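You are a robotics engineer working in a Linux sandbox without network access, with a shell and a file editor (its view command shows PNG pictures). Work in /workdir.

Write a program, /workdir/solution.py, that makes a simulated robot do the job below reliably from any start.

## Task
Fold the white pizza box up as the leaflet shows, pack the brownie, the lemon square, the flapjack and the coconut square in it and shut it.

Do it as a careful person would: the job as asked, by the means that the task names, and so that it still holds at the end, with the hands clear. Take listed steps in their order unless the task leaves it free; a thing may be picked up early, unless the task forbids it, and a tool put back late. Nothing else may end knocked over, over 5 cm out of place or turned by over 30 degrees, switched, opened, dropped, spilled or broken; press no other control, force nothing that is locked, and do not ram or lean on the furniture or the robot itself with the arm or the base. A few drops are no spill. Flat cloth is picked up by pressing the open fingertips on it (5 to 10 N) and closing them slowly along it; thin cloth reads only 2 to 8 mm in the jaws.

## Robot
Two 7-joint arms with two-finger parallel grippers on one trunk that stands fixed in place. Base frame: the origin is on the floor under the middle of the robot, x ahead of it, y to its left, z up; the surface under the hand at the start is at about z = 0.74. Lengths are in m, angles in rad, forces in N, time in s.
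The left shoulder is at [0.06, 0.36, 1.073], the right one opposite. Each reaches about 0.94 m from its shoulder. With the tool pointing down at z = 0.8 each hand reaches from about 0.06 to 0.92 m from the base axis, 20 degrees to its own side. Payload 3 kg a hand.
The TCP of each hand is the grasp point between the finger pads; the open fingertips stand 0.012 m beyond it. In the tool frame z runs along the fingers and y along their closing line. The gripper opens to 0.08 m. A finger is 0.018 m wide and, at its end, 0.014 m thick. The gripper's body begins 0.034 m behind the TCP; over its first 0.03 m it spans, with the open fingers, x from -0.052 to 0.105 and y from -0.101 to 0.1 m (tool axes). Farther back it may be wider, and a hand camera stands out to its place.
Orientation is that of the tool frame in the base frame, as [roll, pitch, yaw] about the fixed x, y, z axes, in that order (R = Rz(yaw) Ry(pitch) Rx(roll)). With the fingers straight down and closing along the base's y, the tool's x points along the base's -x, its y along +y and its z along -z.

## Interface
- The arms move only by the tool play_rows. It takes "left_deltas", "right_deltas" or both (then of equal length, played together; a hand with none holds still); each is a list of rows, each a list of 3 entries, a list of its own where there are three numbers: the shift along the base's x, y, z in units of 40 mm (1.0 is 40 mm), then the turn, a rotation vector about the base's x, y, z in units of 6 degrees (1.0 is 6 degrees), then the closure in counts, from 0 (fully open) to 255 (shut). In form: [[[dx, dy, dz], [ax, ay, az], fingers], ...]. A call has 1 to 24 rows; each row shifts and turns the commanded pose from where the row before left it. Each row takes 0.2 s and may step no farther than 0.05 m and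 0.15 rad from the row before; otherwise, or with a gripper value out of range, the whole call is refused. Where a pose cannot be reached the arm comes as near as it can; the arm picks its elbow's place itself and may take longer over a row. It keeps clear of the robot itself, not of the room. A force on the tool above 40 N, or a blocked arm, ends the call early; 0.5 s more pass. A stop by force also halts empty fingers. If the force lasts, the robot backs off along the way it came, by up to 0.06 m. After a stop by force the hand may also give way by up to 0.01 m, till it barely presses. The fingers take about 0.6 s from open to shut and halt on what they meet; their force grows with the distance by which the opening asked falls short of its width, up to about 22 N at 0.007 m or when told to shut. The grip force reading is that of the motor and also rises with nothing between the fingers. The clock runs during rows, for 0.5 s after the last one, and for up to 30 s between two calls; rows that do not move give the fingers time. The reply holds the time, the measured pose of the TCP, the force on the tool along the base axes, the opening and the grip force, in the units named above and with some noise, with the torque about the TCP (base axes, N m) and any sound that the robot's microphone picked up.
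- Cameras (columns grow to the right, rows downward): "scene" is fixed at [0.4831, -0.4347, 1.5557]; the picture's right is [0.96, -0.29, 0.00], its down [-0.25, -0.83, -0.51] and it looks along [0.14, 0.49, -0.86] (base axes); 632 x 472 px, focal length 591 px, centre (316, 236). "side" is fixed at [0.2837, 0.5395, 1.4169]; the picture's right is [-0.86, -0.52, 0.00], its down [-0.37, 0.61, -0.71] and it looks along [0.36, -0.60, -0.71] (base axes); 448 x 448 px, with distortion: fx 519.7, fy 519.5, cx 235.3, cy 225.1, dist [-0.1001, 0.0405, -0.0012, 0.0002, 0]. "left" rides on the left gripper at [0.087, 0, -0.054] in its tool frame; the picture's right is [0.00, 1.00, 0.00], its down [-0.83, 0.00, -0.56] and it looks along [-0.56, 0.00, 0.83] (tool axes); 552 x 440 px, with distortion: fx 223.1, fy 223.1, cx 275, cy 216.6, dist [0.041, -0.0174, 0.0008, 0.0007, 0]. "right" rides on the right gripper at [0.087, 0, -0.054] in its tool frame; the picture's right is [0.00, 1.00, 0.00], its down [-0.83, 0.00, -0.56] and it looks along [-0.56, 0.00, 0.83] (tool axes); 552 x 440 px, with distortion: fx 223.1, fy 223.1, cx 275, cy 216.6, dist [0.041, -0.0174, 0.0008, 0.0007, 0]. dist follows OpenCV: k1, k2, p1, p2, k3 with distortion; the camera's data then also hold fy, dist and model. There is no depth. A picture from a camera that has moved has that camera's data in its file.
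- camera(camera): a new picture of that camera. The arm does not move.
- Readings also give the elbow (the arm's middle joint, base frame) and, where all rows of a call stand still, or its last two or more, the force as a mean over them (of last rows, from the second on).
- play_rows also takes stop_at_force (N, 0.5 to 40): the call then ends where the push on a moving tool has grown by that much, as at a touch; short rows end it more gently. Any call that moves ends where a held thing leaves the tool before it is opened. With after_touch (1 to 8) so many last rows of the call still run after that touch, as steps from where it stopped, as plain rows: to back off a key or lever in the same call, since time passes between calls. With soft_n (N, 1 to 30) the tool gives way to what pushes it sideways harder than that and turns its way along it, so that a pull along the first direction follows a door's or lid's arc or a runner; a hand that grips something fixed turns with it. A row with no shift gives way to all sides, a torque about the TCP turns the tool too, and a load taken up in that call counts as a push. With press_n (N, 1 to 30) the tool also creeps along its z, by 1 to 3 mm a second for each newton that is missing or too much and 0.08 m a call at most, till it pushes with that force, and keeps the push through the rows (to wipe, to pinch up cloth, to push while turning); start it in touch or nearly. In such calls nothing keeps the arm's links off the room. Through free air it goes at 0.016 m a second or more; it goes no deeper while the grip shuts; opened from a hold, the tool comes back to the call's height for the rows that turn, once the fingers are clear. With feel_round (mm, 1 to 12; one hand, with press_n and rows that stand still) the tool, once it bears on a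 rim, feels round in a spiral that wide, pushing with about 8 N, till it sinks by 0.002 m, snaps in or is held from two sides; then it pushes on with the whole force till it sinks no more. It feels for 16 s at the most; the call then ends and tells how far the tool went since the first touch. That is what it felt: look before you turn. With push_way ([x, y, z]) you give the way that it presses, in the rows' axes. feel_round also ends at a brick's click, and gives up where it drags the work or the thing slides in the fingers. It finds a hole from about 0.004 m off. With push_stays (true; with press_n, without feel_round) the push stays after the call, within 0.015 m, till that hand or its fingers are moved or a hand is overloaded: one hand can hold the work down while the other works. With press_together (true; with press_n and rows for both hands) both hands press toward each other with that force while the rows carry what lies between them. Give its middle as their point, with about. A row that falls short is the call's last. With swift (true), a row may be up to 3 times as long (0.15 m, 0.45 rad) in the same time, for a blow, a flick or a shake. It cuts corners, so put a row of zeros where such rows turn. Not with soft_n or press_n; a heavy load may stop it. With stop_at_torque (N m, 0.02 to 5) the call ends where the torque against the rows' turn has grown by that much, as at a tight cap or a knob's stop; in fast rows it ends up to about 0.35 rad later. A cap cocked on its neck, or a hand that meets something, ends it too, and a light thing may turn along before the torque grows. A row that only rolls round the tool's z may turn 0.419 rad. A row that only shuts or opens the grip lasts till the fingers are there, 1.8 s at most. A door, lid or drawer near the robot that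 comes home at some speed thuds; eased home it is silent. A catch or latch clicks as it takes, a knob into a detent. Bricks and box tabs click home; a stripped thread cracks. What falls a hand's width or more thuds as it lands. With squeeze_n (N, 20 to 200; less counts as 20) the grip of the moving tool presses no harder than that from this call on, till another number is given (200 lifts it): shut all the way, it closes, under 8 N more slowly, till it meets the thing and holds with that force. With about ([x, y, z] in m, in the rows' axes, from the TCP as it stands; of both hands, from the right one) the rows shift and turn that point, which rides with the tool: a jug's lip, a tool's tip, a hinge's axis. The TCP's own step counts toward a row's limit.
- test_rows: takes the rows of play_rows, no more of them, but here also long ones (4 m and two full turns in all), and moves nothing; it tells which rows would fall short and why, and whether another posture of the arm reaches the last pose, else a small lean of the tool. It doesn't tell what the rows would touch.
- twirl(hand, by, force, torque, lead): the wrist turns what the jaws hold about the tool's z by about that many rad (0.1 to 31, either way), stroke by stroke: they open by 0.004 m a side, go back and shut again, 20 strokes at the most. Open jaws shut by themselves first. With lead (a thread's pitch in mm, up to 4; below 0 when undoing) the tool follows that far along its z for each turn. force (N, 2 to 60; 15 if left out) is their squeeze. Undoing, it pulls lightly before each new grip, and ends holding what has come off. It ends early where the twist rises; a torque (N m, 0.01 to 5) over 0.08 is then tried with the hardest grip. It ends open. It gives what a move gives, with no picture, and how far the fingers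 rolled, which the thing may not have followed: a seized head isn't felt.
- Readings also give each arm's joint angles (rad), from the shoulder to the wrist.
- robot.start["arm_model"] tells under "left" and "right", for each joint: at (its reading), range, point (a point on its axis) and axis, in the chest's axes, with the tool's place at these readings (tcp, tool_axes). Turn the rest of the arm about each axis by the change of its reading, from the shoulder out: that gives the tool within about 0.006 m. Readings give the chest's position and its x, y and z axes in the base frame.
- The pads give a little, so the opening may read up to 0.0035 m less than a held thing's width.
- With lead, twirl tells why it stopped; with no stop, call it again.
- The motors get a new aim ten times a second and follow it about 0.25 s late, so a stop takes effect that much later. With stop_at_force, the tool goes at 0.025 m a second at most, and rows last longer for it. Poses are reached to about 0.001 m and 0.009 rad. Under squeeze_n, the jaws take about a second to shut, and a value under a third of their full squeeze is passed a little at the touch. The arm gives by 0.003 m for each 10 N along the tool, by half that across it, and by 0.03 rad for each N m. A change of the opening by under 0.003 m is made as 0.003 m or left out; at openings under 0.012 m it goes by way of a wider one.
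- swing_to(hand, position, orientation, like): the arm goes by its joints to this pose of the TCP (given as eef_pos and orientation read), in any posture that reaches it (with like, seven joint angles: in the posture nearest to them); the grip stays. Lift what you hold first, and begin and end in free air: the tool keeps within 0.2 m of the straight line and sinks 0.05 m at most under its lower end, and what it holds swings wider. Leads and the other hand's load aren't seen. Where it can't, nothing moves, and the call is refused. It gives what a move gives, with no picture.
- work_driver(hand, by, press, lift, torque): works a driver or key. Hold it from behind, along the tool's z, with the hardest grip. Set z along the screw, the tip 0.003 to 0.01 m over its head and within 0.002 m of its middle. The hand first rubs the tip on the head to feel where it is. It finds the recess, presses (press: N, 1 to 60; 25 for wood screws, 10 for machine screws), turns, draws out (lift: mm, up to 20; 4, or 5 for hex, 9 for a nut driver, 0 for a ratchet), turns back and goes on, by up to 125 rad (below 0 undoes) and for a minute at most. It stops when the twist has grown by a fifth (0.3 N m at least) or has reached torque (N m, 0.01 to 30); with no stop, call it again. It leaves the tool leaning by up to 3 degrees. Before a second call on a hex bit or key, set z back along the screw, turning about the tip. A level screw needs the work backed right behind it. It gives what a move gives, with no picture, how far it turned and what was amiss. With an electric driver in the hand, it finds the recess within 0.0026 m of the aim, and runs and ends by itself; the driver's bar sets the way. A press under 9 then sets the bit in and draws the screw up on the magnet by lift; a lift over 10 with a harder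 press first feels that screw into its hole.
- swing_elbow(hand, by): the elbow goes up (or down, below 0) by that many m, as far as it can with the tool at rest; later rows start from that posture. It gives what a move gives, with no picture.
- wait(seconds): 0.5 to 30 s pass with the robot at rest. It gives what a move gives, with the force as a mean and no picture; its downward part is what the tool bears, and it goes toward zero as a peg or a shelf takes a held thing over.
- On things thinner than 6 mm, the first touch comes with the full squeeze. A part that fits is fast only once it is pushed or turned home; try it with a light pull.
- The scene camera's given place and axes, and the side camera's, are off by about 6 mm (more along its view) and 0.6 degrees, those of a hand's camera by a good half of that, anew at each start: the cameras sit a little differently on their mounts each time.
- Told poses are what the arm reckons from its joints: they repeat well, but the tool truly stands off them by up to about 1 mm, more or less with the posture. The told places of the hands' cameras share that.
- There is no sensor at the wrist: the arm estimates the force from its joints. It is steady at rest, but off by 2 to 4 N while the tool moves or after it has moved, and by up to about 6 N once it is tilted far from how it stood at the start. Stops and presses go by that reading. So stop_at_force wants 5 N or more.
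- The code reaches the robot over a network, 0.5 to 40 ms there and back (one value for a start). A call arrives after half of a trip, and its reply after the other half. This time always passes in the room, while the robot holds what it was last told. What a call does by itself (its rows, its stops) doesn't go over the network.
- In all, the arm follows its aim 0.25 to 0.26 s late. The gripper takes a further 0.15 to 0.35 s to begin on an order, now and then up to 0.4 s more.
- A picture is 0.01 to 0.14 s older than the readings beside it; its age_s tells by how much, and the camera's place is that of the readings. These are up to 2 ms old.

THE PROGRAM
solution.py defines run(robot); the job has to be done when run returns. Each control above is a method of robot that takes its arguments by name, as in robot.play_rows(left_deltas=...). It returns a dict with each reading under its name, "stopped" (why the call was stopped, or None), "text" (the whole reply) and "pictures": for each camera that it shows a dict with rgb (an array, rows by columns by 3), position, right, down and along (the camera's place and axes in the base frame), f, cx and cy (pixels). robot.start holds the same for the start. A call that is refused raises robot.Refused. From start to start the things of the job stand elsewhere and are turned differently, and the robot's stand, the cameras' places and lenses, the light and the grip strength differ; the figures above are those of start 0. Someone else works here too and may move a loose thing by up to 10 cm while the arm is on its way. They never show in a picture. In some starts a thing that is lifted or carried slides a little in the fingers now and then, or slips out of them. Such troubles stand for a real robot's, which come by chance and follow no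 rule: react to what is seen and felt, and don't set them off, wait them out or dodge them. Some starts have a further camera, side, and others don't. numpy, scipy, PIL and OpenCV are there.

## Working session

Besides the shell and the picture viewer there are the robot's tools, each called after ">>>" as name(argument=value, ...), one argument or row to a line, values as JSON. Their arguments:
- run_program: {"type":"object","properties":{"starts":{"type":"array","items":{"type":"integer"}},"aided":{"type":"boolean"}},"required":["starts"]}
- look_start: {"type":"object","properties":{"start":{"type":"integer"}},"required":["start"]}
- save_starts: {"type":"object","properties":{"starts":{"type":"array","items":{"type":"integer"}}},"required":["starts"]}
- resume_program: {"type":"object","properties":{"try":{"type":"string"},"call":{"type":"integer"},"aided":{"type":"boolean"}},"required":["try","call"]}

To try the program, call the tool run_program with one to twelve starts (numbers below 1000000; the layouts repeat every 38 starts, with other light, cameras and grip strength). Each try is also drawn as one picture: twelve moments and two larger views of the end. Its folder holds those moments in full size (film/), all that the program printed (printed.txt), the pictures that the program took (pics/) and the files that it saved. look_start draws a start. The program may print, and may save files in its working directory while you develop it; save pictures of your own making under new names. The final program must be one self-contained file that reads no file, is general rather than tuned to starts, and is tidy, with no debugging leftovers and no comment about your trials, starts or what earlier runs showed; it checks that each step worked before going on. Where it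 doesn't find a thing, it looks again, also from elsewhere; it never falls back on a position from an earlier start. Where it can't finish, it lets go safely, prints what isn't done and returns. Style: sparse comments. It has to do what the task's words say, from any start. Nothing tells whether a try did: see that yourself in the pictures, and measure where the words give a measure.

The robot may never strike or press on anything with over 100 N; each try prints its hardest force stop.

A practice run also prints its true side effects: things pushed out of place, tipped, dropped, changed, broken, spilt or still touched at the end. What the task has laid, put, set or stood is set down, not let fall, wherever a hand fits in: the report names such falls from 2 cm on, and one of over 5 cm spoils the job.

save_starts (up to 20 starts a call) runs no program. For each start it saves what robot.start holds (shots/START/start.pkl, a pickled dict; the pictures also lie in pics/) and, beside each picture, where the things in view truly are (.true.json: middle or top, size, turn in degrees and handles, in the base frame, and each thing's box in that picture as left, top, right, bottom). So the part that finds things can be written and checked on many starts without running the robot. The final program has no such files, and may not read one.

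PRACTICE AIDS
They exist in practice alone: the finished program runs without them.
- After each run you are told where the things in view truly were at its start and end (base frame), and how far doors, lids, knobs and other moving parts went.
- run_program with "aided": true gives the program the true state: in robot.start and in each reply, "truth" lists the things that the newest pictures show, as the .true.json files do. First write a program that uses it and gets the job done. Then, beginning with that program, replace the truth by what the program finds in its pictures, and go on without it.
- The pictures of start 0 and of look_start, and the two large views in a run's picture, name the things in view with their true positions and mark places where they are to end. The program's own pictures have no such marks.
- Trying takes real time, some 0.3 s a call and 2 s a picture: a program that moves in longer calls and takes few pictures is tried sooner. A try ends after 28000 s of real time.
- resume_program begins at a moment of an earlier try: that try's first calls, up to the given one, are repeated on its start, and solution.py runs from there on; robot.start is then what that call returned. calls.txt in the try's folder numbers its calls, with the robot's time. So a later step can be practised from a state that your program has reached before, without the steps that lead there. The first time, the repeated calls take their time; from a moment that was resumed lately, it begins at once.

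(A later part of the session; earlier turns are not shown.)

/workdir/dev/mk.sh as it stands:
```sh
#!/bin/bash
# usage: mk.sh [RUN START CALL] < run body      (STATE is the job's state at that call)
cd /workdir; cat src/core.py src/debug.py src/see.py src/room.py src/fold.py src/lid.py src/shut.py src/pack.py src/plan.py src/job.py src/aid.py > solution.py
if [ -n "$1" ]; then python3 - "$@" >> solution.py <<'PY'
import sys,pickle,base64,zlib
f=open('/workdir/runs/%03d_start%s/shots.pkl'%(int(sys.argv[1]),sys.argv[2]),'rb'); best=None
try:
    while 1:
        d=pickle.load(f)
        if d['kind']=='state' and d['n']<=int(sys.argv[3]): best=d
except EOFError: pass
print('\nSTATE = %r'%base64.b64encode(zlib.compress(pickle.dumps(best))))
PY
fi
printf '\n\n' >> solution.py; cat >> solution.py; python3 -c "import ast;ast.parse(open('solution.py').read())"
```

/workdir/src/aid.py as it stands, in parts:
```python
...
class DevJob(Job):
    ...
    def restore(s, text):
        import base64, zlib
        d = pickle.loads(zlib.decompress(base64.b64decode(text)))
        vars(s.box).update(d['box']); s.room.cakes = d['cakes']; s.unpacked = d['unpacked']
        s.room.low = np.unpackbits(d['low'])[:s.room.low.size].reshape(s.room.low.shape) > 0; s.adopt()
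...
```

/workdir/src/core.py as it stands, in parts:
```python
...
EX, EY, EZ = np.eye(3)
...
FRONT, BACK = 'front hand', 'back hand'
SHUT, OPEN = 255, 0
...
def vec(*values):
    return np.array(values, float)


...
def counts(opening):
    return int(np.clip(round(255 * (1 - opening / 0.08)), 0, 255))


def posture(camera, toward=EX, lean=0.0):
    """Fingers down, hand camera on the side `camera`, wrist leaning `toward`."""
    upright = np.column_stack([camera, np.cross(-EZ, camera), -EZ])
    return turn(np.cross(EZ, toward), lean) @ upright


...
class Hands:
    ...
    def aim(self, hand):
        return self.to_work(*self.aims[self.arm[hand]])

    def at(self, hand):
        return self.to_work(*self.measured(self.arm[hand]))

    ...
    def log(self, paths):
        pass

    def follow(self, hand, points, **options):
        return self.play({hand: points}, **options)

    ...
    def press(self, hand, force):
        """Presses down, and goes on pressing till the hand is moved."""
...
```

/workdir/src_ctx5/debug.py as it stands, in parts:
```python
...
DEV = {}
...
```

```bash
cd /workdir && for r in 021 022 023 024 025 026; do echo == $r; grep -E "top=" runs/${r}_start29/log.txt | sed 's/ box\[.*t[0-9] / /; s/bE[NF]=[0-9.]* //g; s/lid=[0-9.]* //; s/wing.=[0-9.]* //g; s/(b z[^)]*)//; s/fE.=[0-9.]* //g; s/side.=[0-9.]* //g' | grep -v '^#' | cut -c1-150 | head -14; done; cat runs/026_start29/calls.txt | sed -n '76,100p' | cut -c1-120
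```

```text
== 021
3 108s lift_edge/roll_front F[  0.5 133.6  51.9] e[0.5 3.2 3.1] F[-0.6  5.7  6.4] o50.8     inner=47 top=20 
4 110s roll_front F[  0.5 169.8  63.3] e[ 0.5 -0.6 -0.5] F[-0.2 -1.  -1.4] o49.9     inner=18 top=5 
5 112s roll_front F[  0.2 225.8   4.7] e[ 0.1 -0.1  0.1] F[ 0.6 -1.7 -1.1] o34.7     inner=18 top=5 
6 112s roll_front F[  0.2 208.4  16. ] e[0.2 0.  0.4] F[-1.   1.5 -1.1] o34.3     inner=24 top=9 front=2 
7 113s roll_front F[  0.3 179.6  46.7] e[0.3 0.6 0.8] F[-0.7  1.1 -3.1] o34.5     inner=37 top=17 front=18 
8 114s roll_front F[  0.5 149.1  61.8] e[ 0.5 -0.   1.2] F[-1.9  2.8  0.9] o34.3     inner=44 top=20 front=38 
9 115s roll_front F[  0.5 120.2  67.2] e[0.5 0.6 1.4] F[0.7 2.3 1.9] o34.5     inner=47 top=22 front=58 
10 116s roll_front F[ 0.3 90.6 61.8] e[ 0.3 -0.9  2. ] F[ 2.  -0.2  3.8] o35.0     top=22 inner=51 front=79 
11 117s roll_front F[ 0.6 74.3 51.5] e[0.6 0.3 2.5] F[-2.3  3.6  5.1] o34.5     top=32 inner=53 front=91 
12 118s roll_front F[ 0.8 72.2 37.5] e[ 0.8 -0.8  2.5] F[ 1.2 -1.3  3. ] o35.2     top=63 inner=53 front=91 
13 119s roll_front F[ 0.4 70.2 21.4] e[ 0.4 -1.8  2.4] F[-1.9 -2.2  3. ] o35.2     inner=71 front=90 top=66 
14 120s roll_front F[-0.2 74.4 18.8] e[-0.2 -0.8 -0.2] F[-0.  -2.9 -1.2] o25.8     inner=86 front=90 top=66 
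15 121s roll_front F[ 0. 79. 19.] e[0. 0. 0.] F[-2.5 -2.7 -1.7] o16.8  stopped in row 3 (left hand): the held thing left the tool; the commanded pose 
== 022
1 122s  F[-0.1 81.8 19.2] e[-0.1  0.1  0.2] F[-1.9 -0.7 -1.6] o12.9     inner=107 front=90 top=66 
2 124s  F[ 0.1 83.6 19.4] e[0. 0. 0.] F[ 1.9 -1.5 -0.6] o9.2  stopped in row 4 (left hand): the held thing left the tool; the commanded pose is now th
3 125s  F[ 0.  83.7 19.4] e[0.  0.3 0.4] F[-0.1 -0.9  1.6] o9.2     inner=114 front=90 top=66 
5 126s  F[-0.7 83.  18.5] e[-0.7 -0.4 -0.5] F[-1.2 -2.8 -0.1] o30.6     front=89 inner=101 top=59 
6 127s  F[ -0.2 100.  120. ] e[-0.1 -0.  -0. ] F[-0.1 -1.1  0.1] o30.1     inner=62 top=37 front=51 
8 129s  B[  -3.2 -151.2  119.6] e[-0. -0.  0.] F[-1.6  1.  -0.9] o80.0 (f z119.8 Fz-1)    inner=60 top=36 front=50 
9 130s  B[  -0.3 -150.   121. ] e[-0.2  0.   0.5] F[-0.3  0.1  0.2] o80.0 (f z119.9 Fz-2)    inner=60 top=36 front=50 
== 023
1 126s  F[ 0.  83.8 19.2] e[0.  0.4 2.2] F[-2.6  1.2  6.4] o9.2     inner=114 front=90 top=66 
2 127s  F[ 0.1 83.8 19.2] e[0.1 0.4 4.2] F[-4.7  2.2 10.7] o9.2     inner=114 front=90 top=66 
3 128s  F[ 0.3 83.8 18.7] e[0.3 0.4 5.7] F[-6.6  2.4 14.1] o9.2     inner=114 front=90 top=66 
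4 128s  F[ 0.8 83.7 17.6] e[0.8 0.3 6.6] F[-4.2  0.9 14.2] o9.2     inner=114 front=90 top=66 
5 130s  F[ 1.  83.4 16.2] e[ 1.  -0.   7.2] F[-4.3  1.2 13.4] o9.2     inner=114 front=90 top=66 
6 130s  F[ 1.4 83.7 14.3] e[1.4 0.3 7.3] F[-4.1  1.4 14.4] o9.2     front=90 inner=114 top=66 
7 131s  F[ 1.8 83.5 12.7] e[1.8 0.1 7.7] F[-3.   1.1 15.2] o9.2     front=90 inner=114 top=66 
9 133s  F[-0.7 81.8  7.9] e[-0.7 -1.6 -0.1] F[-1.3 -4.1 -0.8] o30.6     front=89 inner=104 top=58 
10 135s  F[ -0.2  99.8 118.9] e[-0.1 -0.1 -0.6] F[ 0.7 -0.2 -1.1] o30.1     inner=67 top=38 front=52 
12 136s  B[  -4.  -150.2  120.1] e[-0. -0.  0.] F[-1.7 -0.1 -0.7] o80.0 (f z118.8 Fz-0)    inner=62 top=35 front=49 
13 137s  B[   0.7 -151.4  120.6] e[-0. -0.  0.] F[-0.5 -0.3  0.3] o80.0 (f z118.9 Fz-1)    inner=62 top=35 front=49 
== 024
1 123s  B[  5.2 -81.   46.8] e[ 0.2  0.3 13.6] F[ 1.5  1.3 24.6] o79.6 (f z19.2 Fz-1)    inner=107 front=89 top=66 
2 124s  B[  5.2 -81.   46.8] e[ 0.2  0.3 12.1] F[ 0.9  2.  23.5] o79.6 (f z19.2 Fz-1)    inner=107 front=89 top=66 
3 125s  B[  5.1 -81.1  46.9] e[ 0.1  0.2 10.7] F[ 2.5  3.1 19.3] o79.6 (f z19.2 Fz-1)    inner=107 front=89 top=66 
4 126s  B[  4.9 -81.2  47. ] e[-0.1  0.1  9.3] F[ 3.3  3.8 17.1] o79.6 (f z19.2 Fz-1)    inner=107 front=89 top=66 
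5 127s  B[  4.5 -81.7  47.1] e[-0.5 -0.3  7.9] F[ 4.6  3.9 13.2] o79.6 (f z19.3 Fz-1)    inner=107 front=90 top=66 
6 128s  B[  4.2 -81.9  47.9] e[0. 0. 0.] F[-1.3  1.5  2.8] o80.0 (f z19.3 Fz-1) stopped in row 1 (left hand): the held thing left the tool; the comman
7 129s  B[  5.  -79.5  47.1] e[-0.1  1.8  6.4] F[-7.  -0.4 17.2] o79.6 (f z19.3 Fz-2)    inner=108 front=90 top=65 
8 130s  B[  5.1 -79.4  47.2] e[0.  1.9 5. ] F[-5.8 -0.6 13.9] o79.6 (f z19.3 Fz-2)    inner=108 front=90 top=65 
9 130s  B[  5.1 -79.4  47.2] e[0.  1.9 3.5] F[-2.5  1.4 10.9] o79.6 (f z19.3 Fz-1)    inner=108 front=90 top=64 
10 132s  F[ 0.8 82.1 13.9] e[ 0.8 -0.1  1.9] F[-1.5  0.7  2.3] o12.6     inner=111 front=90 top=63 
11 132s  F[ 0.7 81.9  9.8] e[ 0.7 -0.3  1.8] F[0.1 0.3 3.5] o12.9     front=90 inner=112 top=63 
12 133s  F[ 0.8 82.   7.7] e[ 0.8 -0.2  2.7] F[-1.1  1.1  5.3] o12.6     front=90 inner=113 top=62 
13 134s  F[ 0.9 82.   7.6] e[ 0.9 -0.2  4.6] F[-1.3  1.8  8.5] o12.6     front=90 inner=112 top=63 
14 135s  F[ 1.1 81.7  6.7] e[ 1.1 -0.5  6.7] F[-3.2  2.8 12.4] o13.1     front=90 inner=106 top=70 
== 025
1 125s  F[ 0.7 78.8 19.8] e[ 0.7 -0.2  0.8] F[-1.3 -0.4  0.5] o18.2     inner=104.9 front=89.5 top=58.9 
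2 126s  B[  3.7 -82.1  48.7] e[0. 0. 0.] F[0.7 1.6 3.9] o80.0 (f z19.9 Fz-1) stopped in row 2 (left hand): the held thing left the tool; the commanded
3 127s  B[  4.2 -81.2  48.4] e[0.5 0.9 4.4] F[-1.4  1.  12.7] o79.4 (f z19.8 Fz-2)    inner=107.1 front=88.9 top=58.1 
4 128s  B[  4.1 -81.6  48.6] e[0.4 0.4 1.6] F[0.4 2.7 7.9] o79.4 (f z19.8 Fz-1)    inner=107.1 front=88.9 top=58.1 
5 129s  B[  4.  -82.1  49. ] e[0.3 0.  0. ] F[-0.6  2.2  4.9] o79.8 (f z19.8 Fz-1)    inner=107.2 front=88.9 top=58.1 
6 130s  B[  3.6 -82.   50.6] e[-0.1  0.1 -1.4] F[0.8 1.2 0. ] o80.0 (f z19.8 Fz-0)    inner=106.8 front=89.1 top=57.7 
7 131s  B[  3.7 -82.2  59. ] e[ 0.  -0.1 -1. ] F[-0.1  1.4 -1. ] o80.0 (f z19.8 Fz0)    inner=106.7 front=89.1 top=57.7 
8 132s  F[ 1.1 80.7 14.5] e[1.1 1.2 2.5] F[-0.3 -1.1  2.9] o17.7     inner=109.4 front=89.3 top=57.5 
9 133s  F[ 0.6 80.5 10.2] e[0.6 1.  2.2] F[-0.7  1.5  3.3] o17.9     front=89.4 inner=110.5 top=57.3 
10 134s  F[ 1.  80.4  7.9] e[1.  0.9 2.9] F[-0.4 -1.   4.8] o17.7     front=89.4 inner=110.5 top=57.7 
11 135s  F[ 1.2 80.4  7.7] e[1.2 0.9 5.7] F[-0.5  0.3  9. ] o17.9     front=89.4 inner=110.0 top=58.3 
12 136s  F[ 1.1 80.3  7.1] e[1.1 0.8 9.1] F[-4.   1.2 17.1] o18.4     front=89.1 inner=104.0 top=64.3 
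13 137s  F[ 1.7 80.5  6.4] e[ 1.7  1.  12.4] F[-7.2  3.9 24.4] o18.4     inner=97.1 front=88.9 top=71.4 back=-0.7 
14 139s  F[ 2.7 82.3  6.1] e[ 2.7 -1.1 12.1] F[-5.5 -0.1 26.9] o16.1     front=89.1 inner=98.9 top=73.0 back=-2.6 lid=-1.6 
== 026
1 124s  B[  1.8 -82.2  60.5] e[-3.3 -0.8  0.5] F[ 0.4 -0.6 -0.6] o80.0 (f z19.2 Fz-1)    inner=107.2 front=89.5 top=65.4 
2 125s  F[ 0.3 82.6 19.1] e[0. 0. 0.] F[-0.6 -0.2 -0.9] o9.2  stopped in row 4 (left hand): the held thing left the tool; the commanded pose is now th
3 126s  F[-0.3 83.5 19.3] e[-0.3  0.3  0.3] F[-0.5 -0.  -0.5] o9.2     inner=114.3 front=90.2 top=65.3 
4 127s  F[ 0.9 83.5 14.7] e[0.9 0.3 2.7] F[-0.8 -0.   5.2] o9.2     front=90.3 inner=116.2 top=63.4 
5 128s  F[ 0.5 83.1  9.1] e[ 0.5 -0.1  2.1] F[0.2 0.5 5.6] o9.2     front=90.4 inner=117.5 top=62.0 
6 129s  F[ 1.3 83.2  7.2] e[ 1.3 -0.   3.2] F[ 1.2 -0.9  6.4] o9.2     front=90.4 inner=117.5 top=62.1 
7 130s  F[ 1.3 83.2  7.1] e[ 1.3 -0.   6.1] F[-1.2  0.1 11.7] o9.2     front=90.4 inner=117.3 top=62.3 
8 131s  F[ 1.5 83.3  6.9] e[1.5 0.1 8.9] F[-4.7  1.9 19.2] o9.2     front=90.3 inner=114.9 top=64.9 
9 132s  F[ 1.7 83.   6.4] e[ 1.7 -0.2 11.4] F[-7.1  1.4 25.2] o9.7     front=90.2 inner=110.3 top=69.3 back=-0.6 
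10 133s  F[ 2.  83.   5.5] e[ 2.  -0.2 13.5] F[-7.5  2.2 30.2] o9.2    {'heard': 'click, click'} front=90.0 inner=99.9 top=80.5 back=-1.0 
11 134s  F[ 2.1 82.8  5.4] e[ 2.1 -0.4 16.4] F[-6.8  1.7 32. ] o9.2     front=90.0 inner=99.9 top=80.6 back=-0.8 
12 136s  F[ 2.4 82.7  5.3] e[ 2.4 -0.5 16.3] F[-8.3  2.5 36.2] o9.2     front=90.0 inner=99.5 top=81.0 back=-0.6 
13 139s  F[-0.2 83.6  9.1] e[-0.2  0.2  0.1] F[ 0.4 -1.  -0.2] o60.0     front=89.5 inner=99.7 top=79.3 
14 141s  F[ -0.9 100.4 119.7] e[-0.5  0.2 -0.2] F[-0.6 -1.6  0.6] o60.0     top=79.3 inner=99.7 front=89.5 
76 103.3 s camera
77 103.3 s camera
78 103.3 s camera
79 103.3 s camera
80 104.5 s play_rows
81 108.0 s play_rows
82 109.5 s play_rows
83 111.6 s play_rows
84 112.5 s play_rows
85 113.4 s play_rows
86 114.3 s play_rows
87 115.2 s play_rows
88 116.2 s play_rows
89 117.1 s play_rows
90 118.0 s play_rows
91 118.9 s play_rows
92 120.2 s play_rows
93 121.0 s play_rows
94 122.3 s play_rows
95 124.2 s play_rows
96 125.3 s play_rows
97 126.0 s play_rows
98 126.9 s play_rows
99 127.8 s play_rows
100 128.8 s play_rows
```

```bash
cd /workdir && cat > dev/l.sh <<'EOF'
#!/bin/bash
# l.sh RUN START FIRST LAST [width] [extra sed]
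awk -v a=$3 -v b=$4 '($1+0>=a && $1+0<=b)' /workdir/runs/$(printf %03d $1)_start$2/log.txt | sed -E "s/ +box\[/ b[/; s/ +/ /g; s/\[ /[/g; s/\/[a-z_]+ / /; s/stopped in row ([0-9]+).*limit at ([0-9]+ N).* b\[/STOP r\1 \2 b[/; ${6:-s/bE[NF]=[0-9.]* //g; s/wing.=[0-9.]* //g}" | cut -c1-${5:-200}
EOF
chmod +x dev/l.sh; dev/l.sh 58 17 76 85; echo; dev/l.sh 58 25 78 93; echo; for s in 4 21 28; do grep -E "^# [0-9]+ (half|rolled|closed|inner)" runs/058_start$s/log.txt | head -4 | sed 's/bE.=[0-9]* //g'; done
```

```text
76 135s press B[2.9 -83.2 46.2] e[5.9 0.8 4.4] F[9.3 -2.2 26.4] o79.3 (f z47.3 F[-3 -2 16]) b[0 -2 1] 179 t0 fEN=95 sideN=92 fEF=90 sideF=92 
77 139s roll_front F[0.6 166.4 11.5] e[0. -0. 0.] F[1.1 -1.7 0.5] o49.5 (b z46.1 F[7 -3 29]) b[0 -2 1] 179 t0 fEN=95 fEF=90 sideF=92 sideN=92 
78 140s roll_front F[-0.2 166.6 7.9] e[0. -0. 0.] F[0.6 -2.1 0.5] o49.5 (b z46.0 F[7 -3 28]) b[0 -2 1] 179 t0 fEN=95 fEF=90 sideF=92 sideN=92 
79 141s lift_edge F[0.4 161.2 3.1] e[0.4 3.6 2.1] F[-0.5 8.3 5.4] o50.6 (b z46.0 F[8 -3 27]) b[0 -2 1] 179 t0 fEN=95 fEF=90 sideF=92 sideN=92 
80 144s lift_edge F[0.4 131.8 49.4] e[0.4 1.4 1. ] F[0.7 3. 0.3] o50.0 (b z46.0 F[6 -3 28]) b[-1 -5 1] 179 t0 inner=21 top=30 front=10 fEN=95 fEF=90 sideF=92 sideN=92 
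81 144s roll_front F[-0.8 169.6 63.8] e[-0.8 -0.8 0.3] F[-0.2 -0.9 -0.5] o49.5 (b z46.0 F[6 -5 28]) b[-1 -5 1] 179 t0 inner=6 top=10 sideF=92 fEN=95 sideN=92 fEF=90 
82 146s roll_front F[-0.6 204.4 6.3] e[-0.3 -0.1 0.1] F[-0.3 -1.1 -0.2] o0.0 (b z46.0 F[7 -3 28]) b[-1 -5 1] 179 t0 inner=6 top=10 sideF=92 sideN=92 fEN=95 fEF=90 
83 149s roll_front F[0.4 164.8 54.8] e[0.4 0.9 0.3] F[-0.3 0.4 0.7] o34.4 (b z46.0 F[6 -2 28]) b[-1 -5 1] 178 t0 inner=18 top=49 front=19 fEN=95 fEF=90 sideF=92 sideN=92 
84 152s roll_front F[1.7 70.4 54.7] e[0. 0. 0.] F[2.1 -2.2 2.6] o34.8 (b z48.2 F[-1 2 10]) STOP r11 54 N b[1 -5 1] 178 t0 top=72 inner=15 front=85 fEN=92 fEF=90 sideF=89 sideN=90 
85 153s withdraw B[2.5 -84.1 96.6] e[0. 0. 0.] F[0.6 -0.8 1. ] o79.6 (f z54.6 F[1 -2 3]) b[1 -5 1] 178 t0 top=70 inner=16 front=84 fEN=93 fEF=91 sideN=84 sideF=85 

78 139s roll_front F[-0. 166.3 9.4] e[-0. -0.1 0.1] F[2.3 0.2 -2.4] o50.2 (b z46.4 F[6 -1 29]) b[-2 -1 1] 179 t0 fEN=93 fEF=90 sideF=92 sideN=92 
79 141s lift_edge F[0.3 159.9 2.6] e[0.3 2.3 1.6] F[0.3 4.3 4.5] o51.3 (b z46.5 F[7 -1 27]) b[-2 -1 1] 179 t0 fEF=90 fEN=93 sideF=92 sideN=92 
80 144s lift_edge F[0.7 133.4 49. ] e[0.7 2.9 0.2] F[0.1 4.4 1.9] o51.3 (b z46.3 F[5 -3 28]) b[-2 -2 1] 179 t0 inner=18 top=42 front=2 fEF=90 fEN=93 sideF=92 sideN=92 
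81 144s roll_front F[-0.3 170.7 62.9] e[-0.3 0.1 -0.8] F[0.7 1. -0.1] o50.2 (b z46.2 F[4 -3 28]) b[-2 -2 1] 179 t0 inner=3 top=16 sideF=92 fEN=93 fEF=90 sideN=92 
82 146s roll_front F[0.2 204.9 5.9] e[0.1 0.1 -0.1] F[-0.3 -0.6 -0.6] o0.0 (b z46.2 F[4 -2 29]) b[-2 -2 1] 179 t0 inner=3 top=16 sideF=92 sideN=92 fEN=93 fEF=90 
83 149s roll_front F[-0.4 164.5 55.4] e[-0.4 0.6 0.8] F[-0.3 2.4 -1.7] o35.1 (b z46.2 F[4 -2 28]) b[-2 -2 1] 179 t0 inner=14 top=47 front=24 fEN=93 fEF=90 sideF=92 sideN=92 
84 151s roll_front F[0.2 70.4 21.5] e[0.2 -1.6 2.5] F[2.6 0.4 3.3] o36.0 (b z46.4 F[4 -1 29]) b[-2 -2 1] 179 t0 inner=47 front=88 top=90 fEF=90 fEN=90 sideF=92 sideN=92 
85 152s roll_front F[-0.2 72.9 19.4] e[-0.2 -2.3 0.4] F[1.7 -4.8 1.9] o27.0 (b z46.5 F[4 -2 29]) b[-2 -2 1] 179 t0 inner=59 front=88 top=90 fEF=90 fEN=90 sideF=92 sideN=92 
86 154s roll_front F[-0.9 76.6 18.8] e[-0.9 -3.1 -0.2] F[0.2 -7.8 -0.5] o19.1 (b z46.5 F[4 0 29]) b[-3 -2 1] 179 t0 inner=72 front=89 top=90 fEN=90 fEF=90 sideN=92 sideF=92 
87 155s roll_front F[-1.2 77.9 19.5] e[-1.2 -5.5 0.5] F[0. -10.4 0. ] o18.6 (b z46.7 F[3 1 29]) b[-3 -1 2] 179 t0 inner=72 front=89 top=90 fEF=90 fEN=90 back=1 sideF=92 sideN=92 
88 156s make_tray B[2.1 -82.5 63.5] e[0. 0.1 0. ] F[0. 0.7 0.1] o79.8 (f z19.8 F[1 -1 4]) b[-1 4 1] 180 t0 inner=78 front=89 top=86 fEF=90 fEN=90 sideF=89 sideN=89 
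89 158s latch F[0.8 83. 20.1] e[0.8 -0.2 1.1] F[0.1 -0. 2.2] o17.4 (b z63.5 F[0 1 0]) b[0 4 1] 180 t0 inner=81 front=89 top=83 fEF=90 fEN=90 sideF=89 sideN=89 
90 159s latch F[1.3 82.3 19.4] e[1.3 -0.9 12.4] F[-5.3 4.5 24.2] o17.4 (b z64.1 F[0 0 0]) b[0 4 1] 180 t0 inner=84 front=90 top=80 fEF=92 fEN=92 sideF=88 sideN=88 
91 160s latch F[2.9 82.1 13.1] e[2.9 -1.1 13.1] F[-3.5 6. 25.5] o17.7 (b z64.1 F[1 0 0]) b[0 4 1] 180 t0 inner=89 front=90 top=77 fEF=91 fEN=91 sideF=88 sideN=88 
92 162s latch F[3.8 82.9 9. ] e[0. 0. 0.] F[1.7 -1. -0.6] o13.9 (b z63.5 F[0 0 0]) STOP r3 40 N b[1 2 2] -180 t0 front=89 inner=102 top=71 fEF=90 fEN=90 sideF=88 sideN=88 
93 163s withdraw B[1.5 -82.4 99.6] e[-0.3 -0. -0.2] F[0.1 0.4 0. ] o79.8 (f z9.2 F[2 -1 0]) b[0 1 2] -180 t0 front=90 inner=105 top=70 fEF=90 fEN=90 sideF=88 sideN=88 

# 82 inner lifted box[-1 -3  1] 179 t0 inner=18 top=4 sideF=92 fEN=93 fEF=90 sideN=92 
# 84 half rolled box[-1 -3  1] 179 t0 inner=45 top=19 front=24 fEN=93 fEF=90 sideF=92 sideN=92 
# 85 rolled box[-1 -3  1] 179 t0 inner=122 front=88 top=19 fEF=90 fEN=93 sideF=92 sideN=92 
# 88 closed box[-2 -1  1] 180 t0 inner=130 front=91 top=41 fEN=90 fEF=90 sideN=92 sideF=92 
# 82 inner lifted box[-1 -2  1] 179 t0 inner=20 top=4 sideF=92 fEF=90 fEN=93 sideN=92 
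# 84 half rolled box[-1 -2  1] 179 t0 inner=47 top=19 front=23 fEF=90 fEN=93 sideF=92 sideN=92 
# 85 rolled box[-1 -2  1] 179 t0 inner=122 front=88 top=19 fEF=90 fEN=93 sideF=92 sideN=92 
# 88 closed box[-2  1  1] 180 t0 inner=133 front=91 top=30 fEF=90 fEN=90 sideF=92 sideN=92 
# 81 inner lifted box[ 0 -1  1] 1 t0 inner=17 top=4 fEF=92 sideN=92 fEN=92 sideF=92 
# 83 half rolled box[-1 -1  1] 1 t0 inner=45 top=20 front=23 fEF=92 fEN=92 sideN=92 sideF=92 
# 84 rolled box[-1 -1  1] 1 t0 inner=123 front=88 top=20 fEF=92 fEN=92 sideF=92 sideN=92 
# 87 closed box[-1  1  1] 1 t0 inner=130 front=91 top=38 fEF=90 fEN=90 sideF=92 sideN=92 
```

```bash
cd /workdir && cat > /tmp/b1.py <<'EOF'
def wall_pose(z, lean, opening, grip=None):
    return vec(0, 0.0882 - opening / 2, z), posture(-EX, EY, lean), counts(opening) if grip is None else grip
@guarded
def run(j):
    j.restore(STATE)
    h=j.hands
    DEV['digits']=0
    h.follow(FRONT, [wall_pose(0.019, 10, 0.027)]*2)
    for z in (0.012, 0.006, 0.002, -0.001):
        h.follow(FRONT, [wall_pose(z, 10, 0.027)]*2)
    h.follow(BACK, [(vec(*h.at(BACK)[0][:2], 0.06),)], step=0.01, free=True)
    h.follow(FRONT, [wall_pose(0.002, 7, 0.019)]*2)
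    h.follow(FRONT, [wall_pose(0.003, 3, 0.012, SHUT)]*2)
    h.follow(FRONT, [wall_pose(0.005, 0, 0.010, SHUT)]*3)
    h.follow(FRONT, [wall_pose(0.007, 0, 0.010, SHUT)]*3)
    for z in (0.003, -0.002, -0.005, -0.008):
        h.follow(FRONT, [wall_pose(z, 0, 0.0098)]*2)
        if h.clicks>=2: break
EOF
dev/mk.sh 58 2 84 < /tmp/b1.py
```

```text
(no output)
```

>>> resume_program(
  try="058_start2",
  call=84,
  aided=true,
)

```text
start 2: the program ran to its end; ended at 165 s after 14 calls; force stops 0; side effects: bake box front is still touched; bake box roll is still touched; picture: runs/059_start2/film.png
truly, at the start (base frame, m): white pizza box middle [0.686, 0.015, 0.741], turned -168.0 degrees; brownie middle [0.896, 0.128, 0.759], turned -95.0 degrees; white pizza box inside top [0.687, 0.013, 0.743], turned -168.0 degrees; lemon square middle [0.89, 0.046, 0.759], turned -92.0 degrees; flapjack middle [0.885, -0.036, 0.759], turned -97.0 degrees; coconut square middle [0.879, -0.118, 0.759], turned -93.0 degrees; blue lolly stick middle [0.663, 0.327, 0.797], turned -90.0 degrees; white pizza box inner wall middle [0.653, 0.177, 0.741], turned to 0.0 degrees (shut 90.0, open 0.0); white pizza box right front ear middle [0.561, 0.104, 0.741], turned to -0.0 degrees (shut 90.0, open 0.0); white pizza box wall top middle [0.659, 0.15, 0.741], turned to -0.0 degrees (shut 90.0, open 0.0); purple lolly stick middle [0.738, 0.327, 0.797], turned -90.0 degrees; white pizza box front wall middle [0.664, 0.123, 0.741], turned to -0.0 degrees (shut 90.0, open 0.0); orange lolly stick middle [0.663, 0.403, 0.797], turned -90.0 degrees; white pizza box right back ear middle [0.605, -0.114, 0.741], turned to 0.0 degrees (shut 90.0, open 0.0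); white pizza box right lid wing middle [0.637, -0.219, 0.741], turned to 0.0 degrees (shut 90.0, open 0.0); stick holder middle [0.738, 0.365, 0.769], turned -90.0 degrees
truly, at the end (base frame, m): white pizza box middle [0.659, -0.013, 0.741], turned -172.0 degrees; brownie middle [0.896, 0.128, 0.759], turned -95.0 degrees; white pizza box inside top [0.659, -0.015, 0.743], turned -172.0 degrees; lemon square middle [0.89, 0.046, 0.759], turned -92.0 degrees; flapjack middle [0.885, -0.036, 0.759], turned -97.0 degrees; coconut square middle [0.879, -0.118, 0.759], turned -93.0 degrees; white pizza box front wall middle [0.647, 0.072, 0.766], turned to 90.1 degrees (shut 90.0, open 0.0); white pizza box inner wall middle [0.648, 0.065, 0.768], turned to 108.7 degrees (shut 90.0, open 0.0); white pizza box wall top middle [0.647, 0.069, 0.791], turned to 69.5 degrees (shut 90.0, open 0.0); white pizza box right front ear middle [0.595, 0.062, 0.766], turned to 89.8 degrees (shut 90.0, open 0.0); white pizza box left front ear middle [0.699, 0.077, 0.766], turned to 89.8 degrees (shut 90.0, open 0.0); white pizza box right back ear middle [0.616, -0.103, 0.766], turned to 90.2 degrees (shut 90.0, open 0.0); white pizza box back wall middle [0.675, -0.123, 0.741], turned to -0.0 degrees (shut 90.0, open 0.0); white pizza box left back ear middle [0.726, -0.088, 0.766], turned to 90.2 degrees (shut 90.0, open 0.0); white pizza box right side middle [0.578, -0.025, 0.766], turned to 88.3 degrees (shut 90.0, open 0.0); white pizza box left side middle [0.74, -0.001, 0.766], turned to 88.3 degrees (shut 90.0, open 0.0)
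truly, parts that move: white pizza box inner wall turns from 90 (shut) to 0 (open) degrees: 0 at the start, 0 to 130.4 on the way, 108.7 at the end; white pizza box right front ear turns from 90 (shut) to 0 (open) degrees: -0 at the start, -0 to 166.1 on the way, 89.8 at the end; white pizza box wall top turns from 90 (shut) to 0 (open) degrees: -0 at the start, -0 to 69.5 on the way, 69.5 at the end; white pizza box front wall turns from 90 (shut) to 0 (open) degrees: -0 at the start, -0.1 to 90.6 on the way, 90.1 at the end; white pizza box right back ear turns from 90 (shut) to 0 (open) degrees: 0 at the start, 0 to 166 on the way, 90.2 at the end; white pizza box right lid wing turns from 90 (shut) to 0 (open) degrees: 0 at the start, 0 to 0.3 on the way, 0.3 at the end; white pizza box lid flap turns from 90 (shut) to 0 (open) degrees: 0 at the start, 0 to 0 on the way, 0 at the end; white pizza box lid turns from 90 (shut) to 0 (open) degrees: 0 at the start, 0 to 0.4 on the way, 0.1 at the end
```

```bash
cd /workdir && dev/l.sh 59 2 1 40
```

```text
1 150s F[-0.9 73.7 17.7] e[-0.9 -1. -1.3] F[-1.1 -4.3 -0.9] o28.1 (b z46.1 F[3 0 28]) b[1 -3 1] -173 t0 inner=129 front=90 top=22 fEN=92 fEF=90 sideN=92 sideF=92 
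2 150s F[-0.4 74.2 12.9] e[-0.4 -0.5 0.9] F[-1. -3. 3.4] o27.7 (b z46.1 F[3 0 28]) b[1 -3 1] -173 t0 front=91 inner=130 top=24 fEN=92 fEF=90 sideN=92 sideF=92 
3 151s F[-0.4 73.4 10.4] e[-0.4 -1.3 4.4] F[-5.8 -0.5 12.3] o27.7 (b z46.2 F[4 0 27]) b[1 -2 1] -173 t0 front=91 inner=130 top=24 fEN=92 fEF=90 sideN=92 sideF=92 
4 152s F[-0.2 73.3 10.3] e[-0.2 -1.4 8.3] F[-9.4 1.9 20.7] o27.7 (b z46.2 F[5 0 27]) b[1 -2 1] -173 t0 front=91 inner=129 top=25 fEN=92 fEF=90 sideN=92 sideF=92 
5 153s F[-0.1 73.3 10.3] e[-0.1 -1.4 11.3] F[-10.2 1.8 26.3] o27.4 (b z46.2 F[5 0 27]) b[1 -2 1] -173 t0 front=91 inner=129 top=25 fEN=92 fEF=90 sideN=92 sideF=92 
6 155s B[-2.2 -83.5 60.2] e[-0. -0. -0.] F[0.2 -0.4 1.2] o79.8 (f z10.2 F[-10 2 26]) b[1 -3 1] -173 t0 front=90 inner=128 top=27 fEN=90 fEF=90 sideN=88 sideF=88 
7 156s F[0.2 75.7 9.5] e[0.2 -3. 7.5] F[-5.7 -2.5 18.6] o20.9 (b z60.3 F[0 0 1]) b[1 -2 2] -173 t1 front=90 inner=126 top=36 fEN=90 fEF=90 back=-1 sideN=88 sideF=88 
8 158s F[1.2 82.1 8. ] e[1.2 -0.1 5. ] F[-2.9 0.1 12.7] o9.1 (b z60.2 F[1 1 1]) b[2 -2 6] -173 t3 front=91 inner=122 top=57 fEN=90 fEF=90 back=-3 sideN=88 sideF=88 
9 159s F[1.2 82.3 7.8] e[1.2 -0.9 2.8] F[-2.4 -1.6 8.5] o8.7 (b z60.1 F[1 1 1]) b[3 -1 2] -172 t1 front=90 inner=120 top=59 fEN=90 fEF=90 back=-1 sideN=88 sideF=88 
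10 160s F[1.2 83. 7.8] e[1.2 -0.2 0.8] F[0.7 -1.8 3.7] o8.7 (b z59.9 F[1 1 1]) b[4 0 2] -172 t0 front=90 inner=120 top=59 fEN=90 fEF=90 sideN=88 sideF=88 
11 162s F[1.4 82.6 7.6] e[1.4 -0.7 4.6] F[-3.2 -0.7 12.8] o10.6 (b z60.1 F[1 0 2]) b[4 0 1] -172 t0 front=90 inner=118 top=61 fEN=90 fEF=90 sideN=88 sideF=88 
12 163s F[1.3 82.4 6.4] e[1.3 -0.9 8.4] F[-4.9 2.1 19.8] o10.6 (b z60.2 F[1 1 1]) b[4 0 2] -172 t0 front=90 inner=109 top=69 fEN=90 fEF=90 sideN=88 sideF=88 
13 164s F[1.4 82.3 6.4] e[1.4 -1. 11.4] F[-7.7 3.2 26.6] o10.6 (b z60.3 F[1 1 1]) b[4 0 2] -172 t0 front=90 inner=109 top=69 fEN=90 fEF=90 sideN=88 sideF=88 
14 165s F[1.6 82.3 6.3] e[1.6 -1. 14.3] F[-9.7 4.9 32.5] o10.6 (b z60.6 F[1 0 1]) b[4 0 1] -172 t0 front=90 inner=109 top=70 fEN=90 fEF=90 sideN=88 sideF=88 
```

```bash
cd /workdir && cat > /tmp/b1.py <<'EOF'
def wall_pose(z, lean, opening, grip=None):
    return vec(0, 0.0882 - opening / 2, z), posture(-EX, EY, lean), counts(opening) if grip is None else grip
@guarded
def run(j):
    j.restore(STATE)
    h=j.hands
    DEV['digits']=1
    h.follow(FRONT, [wall_pose(0.019, 10, 0.027)]*2+[wall_pose(0.011, 8, 0.027)]*2)
    h.follow(BACK, [(vec(*h.at(BACK)[0][:2], 0.06),)], step=0.01, free=True)
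    h.follow(FRONT, [wall_pose(0.007, 5, 0.019)]*2)
    h.follow(FRONT, [wall_pose(0.005, 2, 0.012, SHUT)]*2)
    h.follow(FRONT, [wall_pose(0.004, 0, 0.010, SHUT)]*3)
    for f in (15,20,25,30):
        h.press(FRONT, f)
        if h.clicks>=2: return
    for o in (0.008, 0.0088):
        h.follow(FRONT, [wall_pose(0.006, 0, 0.010, counts(0.013))]*3, free=False)
        h.follow(FRONT, [wall_pose(0.006, 0, 0.010, counts(o))]*3)
        for f in (20,25,30):
            h.press(FRONT, f)
            if h.clicks>=2: return
EOF
dev/mk.sh 58 2 84 < /tmp/b1.py
```

```text
(no output)
```

>>> resume_program(
  try="058_start2",
  call=84,
  aided=true,
)

```text
start 2: the program ran to its end; ended at 173 s after 19 calls; force stops 0; side effects: bake box front is still touched; bake box roll is still touched; picture: runs/060_start2/film.png
truly, at the start (base frame, m): white pizza box middle [0.686, 0.015, 0.741], turned -168.0 degrees; brownie middle [0.896, 0.128, 0.759], turned -95.0 degrees; white pizza box inside top [0.687, 0.013, 0.743], turned -168.0 degrees; lemon square middle [0.89, 0.046, 0.759], turned -92.0 degrees; flapjack middle [0.885, -0.036, 0.759], turned -97.0 degrees; coconut square middle [0.879, -0.118, 0.759], turned -93.0 degrees; blue lolly stick middle [0.663, 0.327, 0.797], turned -90.0 degrees; white pizza box inner wall middle [0.653, 0.177, 0.741], turned to 0.0 degrees (shut 90.0, open 0.0); white pizza box right front ear middle [0.561, 0.104, 0.741], turned to -0.0 degrees (shut 90.0, open 0.0); white pizza box wall top middle [0.659, 0.15, 0.741], turned to -0.0 degrees (shut 90.0, open 0.0); purple lolly stick middle [0.738, 0.327, 0.797], turned -90.0 degrees; white pizza box front wall middle [0.664, 0.123, 0.741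], turned to -0.0 degrees (shut 90.0, open 0.0); orange lolly stick middle [0.663, 0.403, 0.797], turned -90.0 degrees; white pizza box right back ear middle [0.605, -0.114, 0.741], turned to 0.0 degrees (shut 90.0, open 0.0); white pizza box right lid wing middle [0.637, -0.219, 0.741], turned to 0.0 degrees (shut 90.0, open 0.0); stick holder middle [0.738, 0.365, 0.769], turned -90.0 degrees
truly, at the end (base frame, m): white pizza box middle [0.659, -0.011, 0.743], turned -172.0 degrees; brownie middle [0.896, 0.128, 0.759], turned -95.0 degrees; white pizza box inside top [0.659, -0.013, 0.745], turned -172.0 degrees; lemon square middle [0.89, 0.046, 0.759], turned -92.0 degrees; flapjack middle [0.885, -0.036, 0.759], turned -97.0 degrees; coconut square middle [0.879, -0.118, 0.759], turned -93.0 degrees; white pizza box front wall middle [0.646, 0.075, 0.766], turned to 90.0 degrees (shut 90.0, open 0.0); white pizza box inner wall middle [0.647, 0.068, 0.767], turned to 98.9 degrees (shut 90.0, open 0.0); white pizza box wall top middle [0.647, 0.072, 0.79], turned to 80.3 degrees (shut 90.0, open 0.0); white pizza box right front ear middle [0.595, 0.064, 0.766], turned to 89.6 degrees (shut 90.0, open 0.0); white pizza box left front ear middle [0.699, 0.079, 0.766], turned to 89.6 degrees (shut 90.0, open 0.0); white pizza box right back ear middle [0.617, -0.103, 0.769], turned to 85.4 degrees (shut 90.0, open 0.0); white pizza box back wall middle [0.675, -0.121, 0.745], turned to -1.4 degrees (shut 90.0, open 0.0); white pizza box left back ear middle [0.726, -0.085, 0.769], turned to 90.1 degrees (shut 90.0, open 0.0); white pizza box right side middle [0.578, -0.023, 0.767], turned to 88.8 degrees (shut 90.0, open 0.0); white pizza box left side middle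 [0.74, 0.001, 0.767], turned to 88.8 degrees (shut 90.0, open 0.0)
truly, parts that move: white pizza box inner wall turns from 90 (shut) to 0 (open) degrees: 0 at the start, 0 to 130.1 on the way, 98.9 at the end; white pizza box right front ear turns from 90 (shut) to 0 (open) degrees: -0 at the start, -0 to 92.8 on the way, 89.6 at the end; white pizza box wall top turns from 90 (shut) to 0 (open) degrees: -0 at the start, -0 to 80.3 on the way, 80.3 at the end; white pizza box front wall turns from 90 (shut) to 0 (open) degrees: -0 at the start, -0 to 90.6 on the way, 90 at the end; white pizza box right back ear turns from 90 (shut) to 0 (open) degrees: 0 at the start, 0 to 91.2 on the way, 85.4 at the end; white pizza box right lid wing turns from 90 (shut) to 0 (open) degrees: 0 at the start, 0 to 0 on the way, 0 at the end; white pizza box left front ear turns from 90 (shut) to 0 (open) degrees: 90.5 at the start, 89.6 to 90.5 on the way, 89.6 at the end; white pizza box left back ear turns from 90 (shut) to 0 (open) degrees: 95 at the start, 90.1 to 95 on the way, 90.1 at the end
```

```bash
cd /workdir && dev/l.sh 60 2 1 40 200 's/[bf]E[NF]=[0-9.]* //g; s/\(b z[^)]*\)//'
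```

```text
1 149s F[-0.6 73.8 11.2] e[-0.6 -0.9 0.2] F[-1.1 -2.8 2.8] o27.7  b[1 -3 1] -173 t0 front=90.6 inner=130.1 top=24.3 sideN=92.0 sideF=92.0 
2 151s B[-3.1 -84.4 60. ] e[-0. -0. -0.] F[1.6 1. -0.7] o79.8 (f z11.0 F[-3 -1 4]) b[-1 1 2] -174 t0 front=89.8 inner=129.7 top=22.7 sideN=88.6 sideF=88.6 
3 152s F[0.8 78.5 10. ] e[0.8 -0.2 3. ] F[-2.6 -0.3 9.2] o21.7  b[0 1 5] -174 t2 front=90.5 inner=128.1 top=32.6 back=-1.6 sideN=88.2 sideF=88.2 
4 154s F[1.1 82.5 8.8] e[1.1 0.3 3.8] F[-2.7 -0.1 10.5] o15.2  b[2 2 5] -174 t3 front=90.6 inner=125.6 top=44.6 back=-1.8 sideN=88.4 sideF=88.4 
5 156s F[1.8 83.7 7.7] e[1.8 0.5 3.7] F[-2.1 -0.2 11.1] o8.7  b[5 1 2] -171 t0 front=90.6 inner=121.4 top=57.9 back=-0.8 sideN=88.6 sideF=88.6 
6 157s press F[1.9 83.7 7.6] e[2.4 0.1 3.6] F[-3.8 0.5 14.1] o9.1  b[5 1 2] -171 t0 front=90.6 inner=120.5 top=58.9 back=-0.8 sideN=88.6 sideF=88.6 
7 158s press F[1.9 83.5 7.6] e[3.2 -0.5 8.3] F[-3. 0.4 19.8] o9.1  b[5 1 2] -171 t0 front=90.5 inner=119.9 top=59.5 back=-0.7 sideN=88.6 sideF=88.6 
8 159s press F[2.1 83.5 7.5] e[4. -1.1 10.9] F[-5. 1. 25.3] o9.1  b[5 1 2] -171 t0 front=90.5 inner=119.5 top=60.0 sideN=88.6 sideF=88.6 
9 160s press F[2.1 83.5 7.3] e[4.7 -1.5 13.6] F[-5.1 1.6 32.1] o9.1  b[5 1 2] -171 t0 front=90.5 inner=118.9 top=60.5 back=-0.6 sideN=88.6 sideF=88.6 
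10 162s F[1.4 84.1 7.7] e[1.4 0.9 1.7] F[-0.5 -0.7 4.7] o13.3  b[4 1 1] -171 t0 front=90.4 inner=119.0 top=57.8 sideN=87.9 sideF=87.9 
11 164s F[1.1 84.6 7.7] e[1.1 1.4 1.7] F[-1.1 0.2 4.7] o9.1  b[4 1 2] -171 t0 front=90.5 inner=120.0 top=59.4 sideN=87.9 sideF=87.9 
12 165s press F[1.3 84.5 7.6] e[3.3 -0.1 1.6] F[-1.7 2.6 19.2] o9.1  b[4 1 2] -171 t0 front=90.5 inner=119.3 top=60.1 sideN=88.0 sideF=88.0 
13 166s press F[1.3 84.5 7.5] e[4.1 -0.6 10.9] F[-1.7 2.3 24.1] o9.1  b[4 1 2] -171 t0 front=90.5 inner=118.8 top=60.7 sideN=88.0 sideF=88.0 
14 167s press F[1.3 84.5 7.3] e[4.8 -1.2 13.6] F[-1.6 2.4 29.3] o9.1  b[4 1 2] -171 t0 front=90.5 inner=117.9 top=61.7 sideN=88.0 sideF=88.0 
15 168s F[1. 84.4 7.7] e[1. 1.2 1.7] F[-1.4 -0.2 4.1] o13.3  b[5 2 2] -172 t0 front=90.4 inner=116.1 top=60.2 sideN=88.0 sideF=88.0 
16 170s F[0.9 84.6 7.7] e[0.9 1.4 1.7] F[-1.1 -0.5 3.2] o9.9  b[5 2 2] -172 t0 front=90.5 inner=118.5 top=60.3 sideN=88.0 sideF=88.0 
17 171s press F[1.3 84.5 7.2] e[3.5 -0.2 1.2] F[0.3 -0. 18.3] o9.9  b[5 2 2] -172 t0 front=90.3 inner=115.6 top=63.1 sideN=88.0 sideF=88.0 
18 172s press F[1.4 84.5 6.6] e[4.5 -0.8 10.4] F[2. -0.5 20.6] o10.3  b[5 2 2] -172 t0 front=90.2 inner=109.0 top=69.7 back=-0.8 sideN=88.3 sideF=88.3 
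19 173s press F[1.2 84.6 5.3] e[5.5 -1.6 12.5] F[0.7 0.1 28.4] o10.6  {'heard': 'click, click'} b[5 2 3] -172 t1 front=90.0 inner=98.9 top=80.3 back=-1.4 sideN=88.8 sideF=88.8 
```

```bash
cd /workdir && cat > /tmp/b1.py <<'EOF'
def wall_pose(z, lean, opening, grip=None):
    return vec(0, 0.0882 - opening / 2, z), posture(-EX, EY, lean), counts(opening) if grip is None else grip
def pushing(h, grip, f, n=3):
    h.follow(FRONT, [(h.aim(FRONT)[0], None, grip)]*n, press_n=f, push_way=[0,0,-1], push_stays=True)
@guarded
def run(j):
    j.restore(STATE)
    h=j.hands
    DEV['digits']=1
    h.follow(FRONT, [wall_pose(0.019, 10, 0.027)]*2+[wall_pose(0.011, 8, 0.027)]*2)
    h.follow(BACK, [(vec(*h.at(BACK)[0][:2], 0.06),)], step=0.01, free=True)
    h.follow(FRONT, [wall_pose(0.007, 5, 0.019)]*2+[wall_pose(0.005, 2, 0.012, SHUT)]*2+[wall_pose(0.004, 0, 0.010, SHUT)]*3)
    h.follow(FRONT, [wall_pose(0.004, 0, 0.010, counts(0.012))]*3)
    h.press(FRONT, 26)
    for k in range(2):
        pushing(h, SHUT, 28)
        if h.clicks>=2: return
        pushing(h, counts(0.012), 30)
        if h.clicks>=2: return
EOF
dev/mk.sh 58 2 84 < /tmp/b1.py
```

```text
(no output)
```

>>> resume_program(
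  try="058_start2",
  call=84,
  aided=true,
)

```text
start 2: the program ran to its end; ended at 163 s after 9 calls; force stops 0; side effects: bake box front is still touched; bake box roll is still touched; picture: runs/061_start2/film.png
truly, at the start (base frame, m): white pizza box middle [0.686, 0.015, 0.741], turned -168.0 degrees; brownie middle [0.896, 0.128, 0.759], turned -95.0 degrees; white pizza box inside top [0.687, 0.013, 0.743], turned -168.0 degrees; lemon square middle [0.89, 0.046, 0.759], turned -92.0 degrees; flapjack middle [0.885, -0.036, 0.759], turned -97.0 degrees; coconut square middle [0.879, -0.118, 0.759], turned -93.0 degrees; blue lolly stick middle [0.663, 0.327, 0.797], turned -90.0 degrees; white pizza box inner wall middle [0.653, 0.177, 0.741], turned to 0.0 degrees (shut 90.0, open 0.0); white pizza box right front ear middle [0.561, 0.104, 0.741], turned to -0.0 degrees (shut 90.0, open 0.0); white pizza box wall top middle [0.659, 0.15, 0.741], turned to -0.0 degrees (shut 90.0, open 0.0); purple lolly stick middle [0.738, 0.327, 0.797], turned -90.0 degrees; white pizza box front wall middle [0.664, 0.123, 0.741], turned to -0.0 degrees (shut 90.0, open 0.0); orange lolly stick middle [0.663, 0.403, 0.797], turned -90.0 degrees; white pizza box right back ear middle [0.605, -0.114, 0.741], turned to 0.0 degrees (shut 90.0, open 0.0); white pizza box right lid wing middle [0.637, -0.219, 0.741], turned to 0.0 degrees (shut 90.0, open 0.0); stick holder middle [0.738, 0.365, 0.769], turned -90.0 degrees
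truly, at the end (base frame, m): white pizza box middle [0.66, -0.01, 0.741], turned -172.0 degrees; brownie middle [0.896, 0.128, 0.759], turned -95.0 degrees; white pizza box inside top [0.66, -0.012, 0.743], turned -172.0 degrees; lemon square middle [0.89, 0.046, 0.759], turned -92.0 degrees; flapjack middle [0.885, -0.036, 0.759], turned -97.0 degrees; coconut square middle [0.879, -0.118, 0.759], turned -93.0 degrees; white pizza box front wall middle [0.647, 0.075, 0.766], turned to 90.5 degrees (shut 90.0, open 0.0); white pizza box inner wall middle [0.648, 0.068, 0.768], turned to 109.2 degrees (shut 90.0, open 0.0); white pizza box wall top middle [0.648, 0.072, 0.791], turned to 69.0 degrees (shut 90.0, open 0.0); white pizza box right front ear middle [0.595, 0.064, 0.766], turned to 90.4 degrees (shut 90.0, open 0.0); white pizza box left front ear middle [0.7, 0.08, 0.766], turned to 90.4 degrees (shut 90.0, open 0.0); white pizza box right back ear middle [0.618, -0.103, 0.766], turned to 85.4 degrees (shut 90.0, open 0.0); white pizza box back wall middle [0.676, -0.12, 0.741], turned to 0.0 degrees (shut 90.0, open 0.0); white pizza box left back ear middle [0.727, -0.084, 0.766], turned to 90.0 degrees (shut 90.0, open 0.0); white pizza box right side middle [0.578, -0.022, 0.766], turned to 88.3 degrees (shut 90.0, open 0.0); white pizza box left side middle [0.741, 0.002, 0.766], turned to 88.3 degrees (shut 90.0, open 0.0)
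truly, parts that move: white pizza box inner wall turns from 90 (shut) to 0 (open) degrees: 0 at the start, 0 to 130.1 on the way, 109.2 at the end; white pizza box right front ear turns from 90 (shut) to 0 (open) degrees: -0 at the start, -0 to 92.8 on the way, 90.4 at the end; white pizza box wall top turns from 90 (shut) to 0 (open) degrees: -0 at the start, -0 to 69.7 on the way, 69 at the end; white pizza box front wall turns from 90 (shut) to 0 (open) degrees: -0 at the start, -0 to 90.6 on the way, 90.5 at the end; white pizza box right back ear turns from 90 (shut) to 0 (open) degrees: 0 at the start, 0 to 91.2 on the way, 85.4 at the end; white pizza box right lid wing turns from 90 (shut) to 0 (open) degrees: 0 at the start, 0 to 0 on the way, 0 at the end; white pizza box left front ear turns from 90 (shut) to 0 (open) degrees: 90.5 at the start, 89.6 to 90.5 on the way, 90.4 at the end; white pizza box left back ear turns from 90 (shut) to 0 (open) degrees: 95 at the start, 90 to 95 on the way, 90 at the end
```

```bash
cd /workdir && dev/l.sh 61 2 1 40 200 's/[bf]E[NF]=[0-9.]* //g; s/\(b z[^)]*\)//'
```

```text
1 149s F[-0.6 73.8 11.2] e[-0.6 -0.9 0.2] F[-1.1 -2.8 2.8] o27.7  b[1 -3 1] -173 t0 front=90.6 inner=130.1 top=24.3 sideN=92.0 sideF=92.0 
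2 151s B[-3.1 -84.4 60. ] e[-0. -0. -0.] F[1.6 1. -0.7] o79.8 (f z11.0 F[-3 -1 4]) b[-1 1 2] -174 t0 front=89.8 inner=129.7 top=22.7 sideN=88.6 sideF=88.6 
3 153s F[1.3 83.5 8.7] e[1.3 0.3 4.7] F[-2.5 0.9 12. ] o14.1  b[3 2 4] -173 t1 front=90.6 inner=124.4 top=48.2 back=-1.8 sideN=88.5 sideF=88.5 
4 155s F[1.8 83.5 8.9] e[1.8 0.3 4.9] F[-1.4 1.8 1.8] o16.7  b[5 4 2] -172 t0 front=90.4 inner=122.8 top=45.7 sideN=87.3 sideF=87.3 
5 156s press F[1.8 83.9 8.4] e[5. -1.5 4.4] F[-1.1 3.2 23.2] o15.2  b[5 4 2] -172 t0 front=90.4 inner=121.2 top=49.7 back=-0.7 sideN=87.5 sideF=87.5 
6 158s pushing F[2.2 86.4 7.7] e[5.4 1. 13.6] F[-3.8 8.4 27.4] o9.1  b[6 3 2] -172 t1 front=90.6 inner=120.8 top=58.4 back=-1.0 sideN=87.8 sideF=87.8 
7 160s pushing F[2.2 84.5 6.5] e[5.4 -0.9 12.4] F[-2.8 5.6 28. ] o12.5  b[6 3 1] -172 t0 front=90.5 inner=107.2 top=69.1 sideN=88.3 sideF=88.3 
8 161s pushing F[2.3 85.3 6.5] e[5.5 -0.1 12.4] F[-1.8 5.6 25.2] o10.6  b[6 3 2] -172 t0 front=89.8 inner=108.4 top=69.7 sideN=88.3 sideF=88.3 
9 162s pushing F[2.2 84.1 6.5] e[5.4 -1.3 12.4] F[-5.4 6. 30.4] o12.5  b[6 3 1] -172 t0 front=90.5 inner=109.2 top=69.0 sideN=88.3 sideF=88.3 
```

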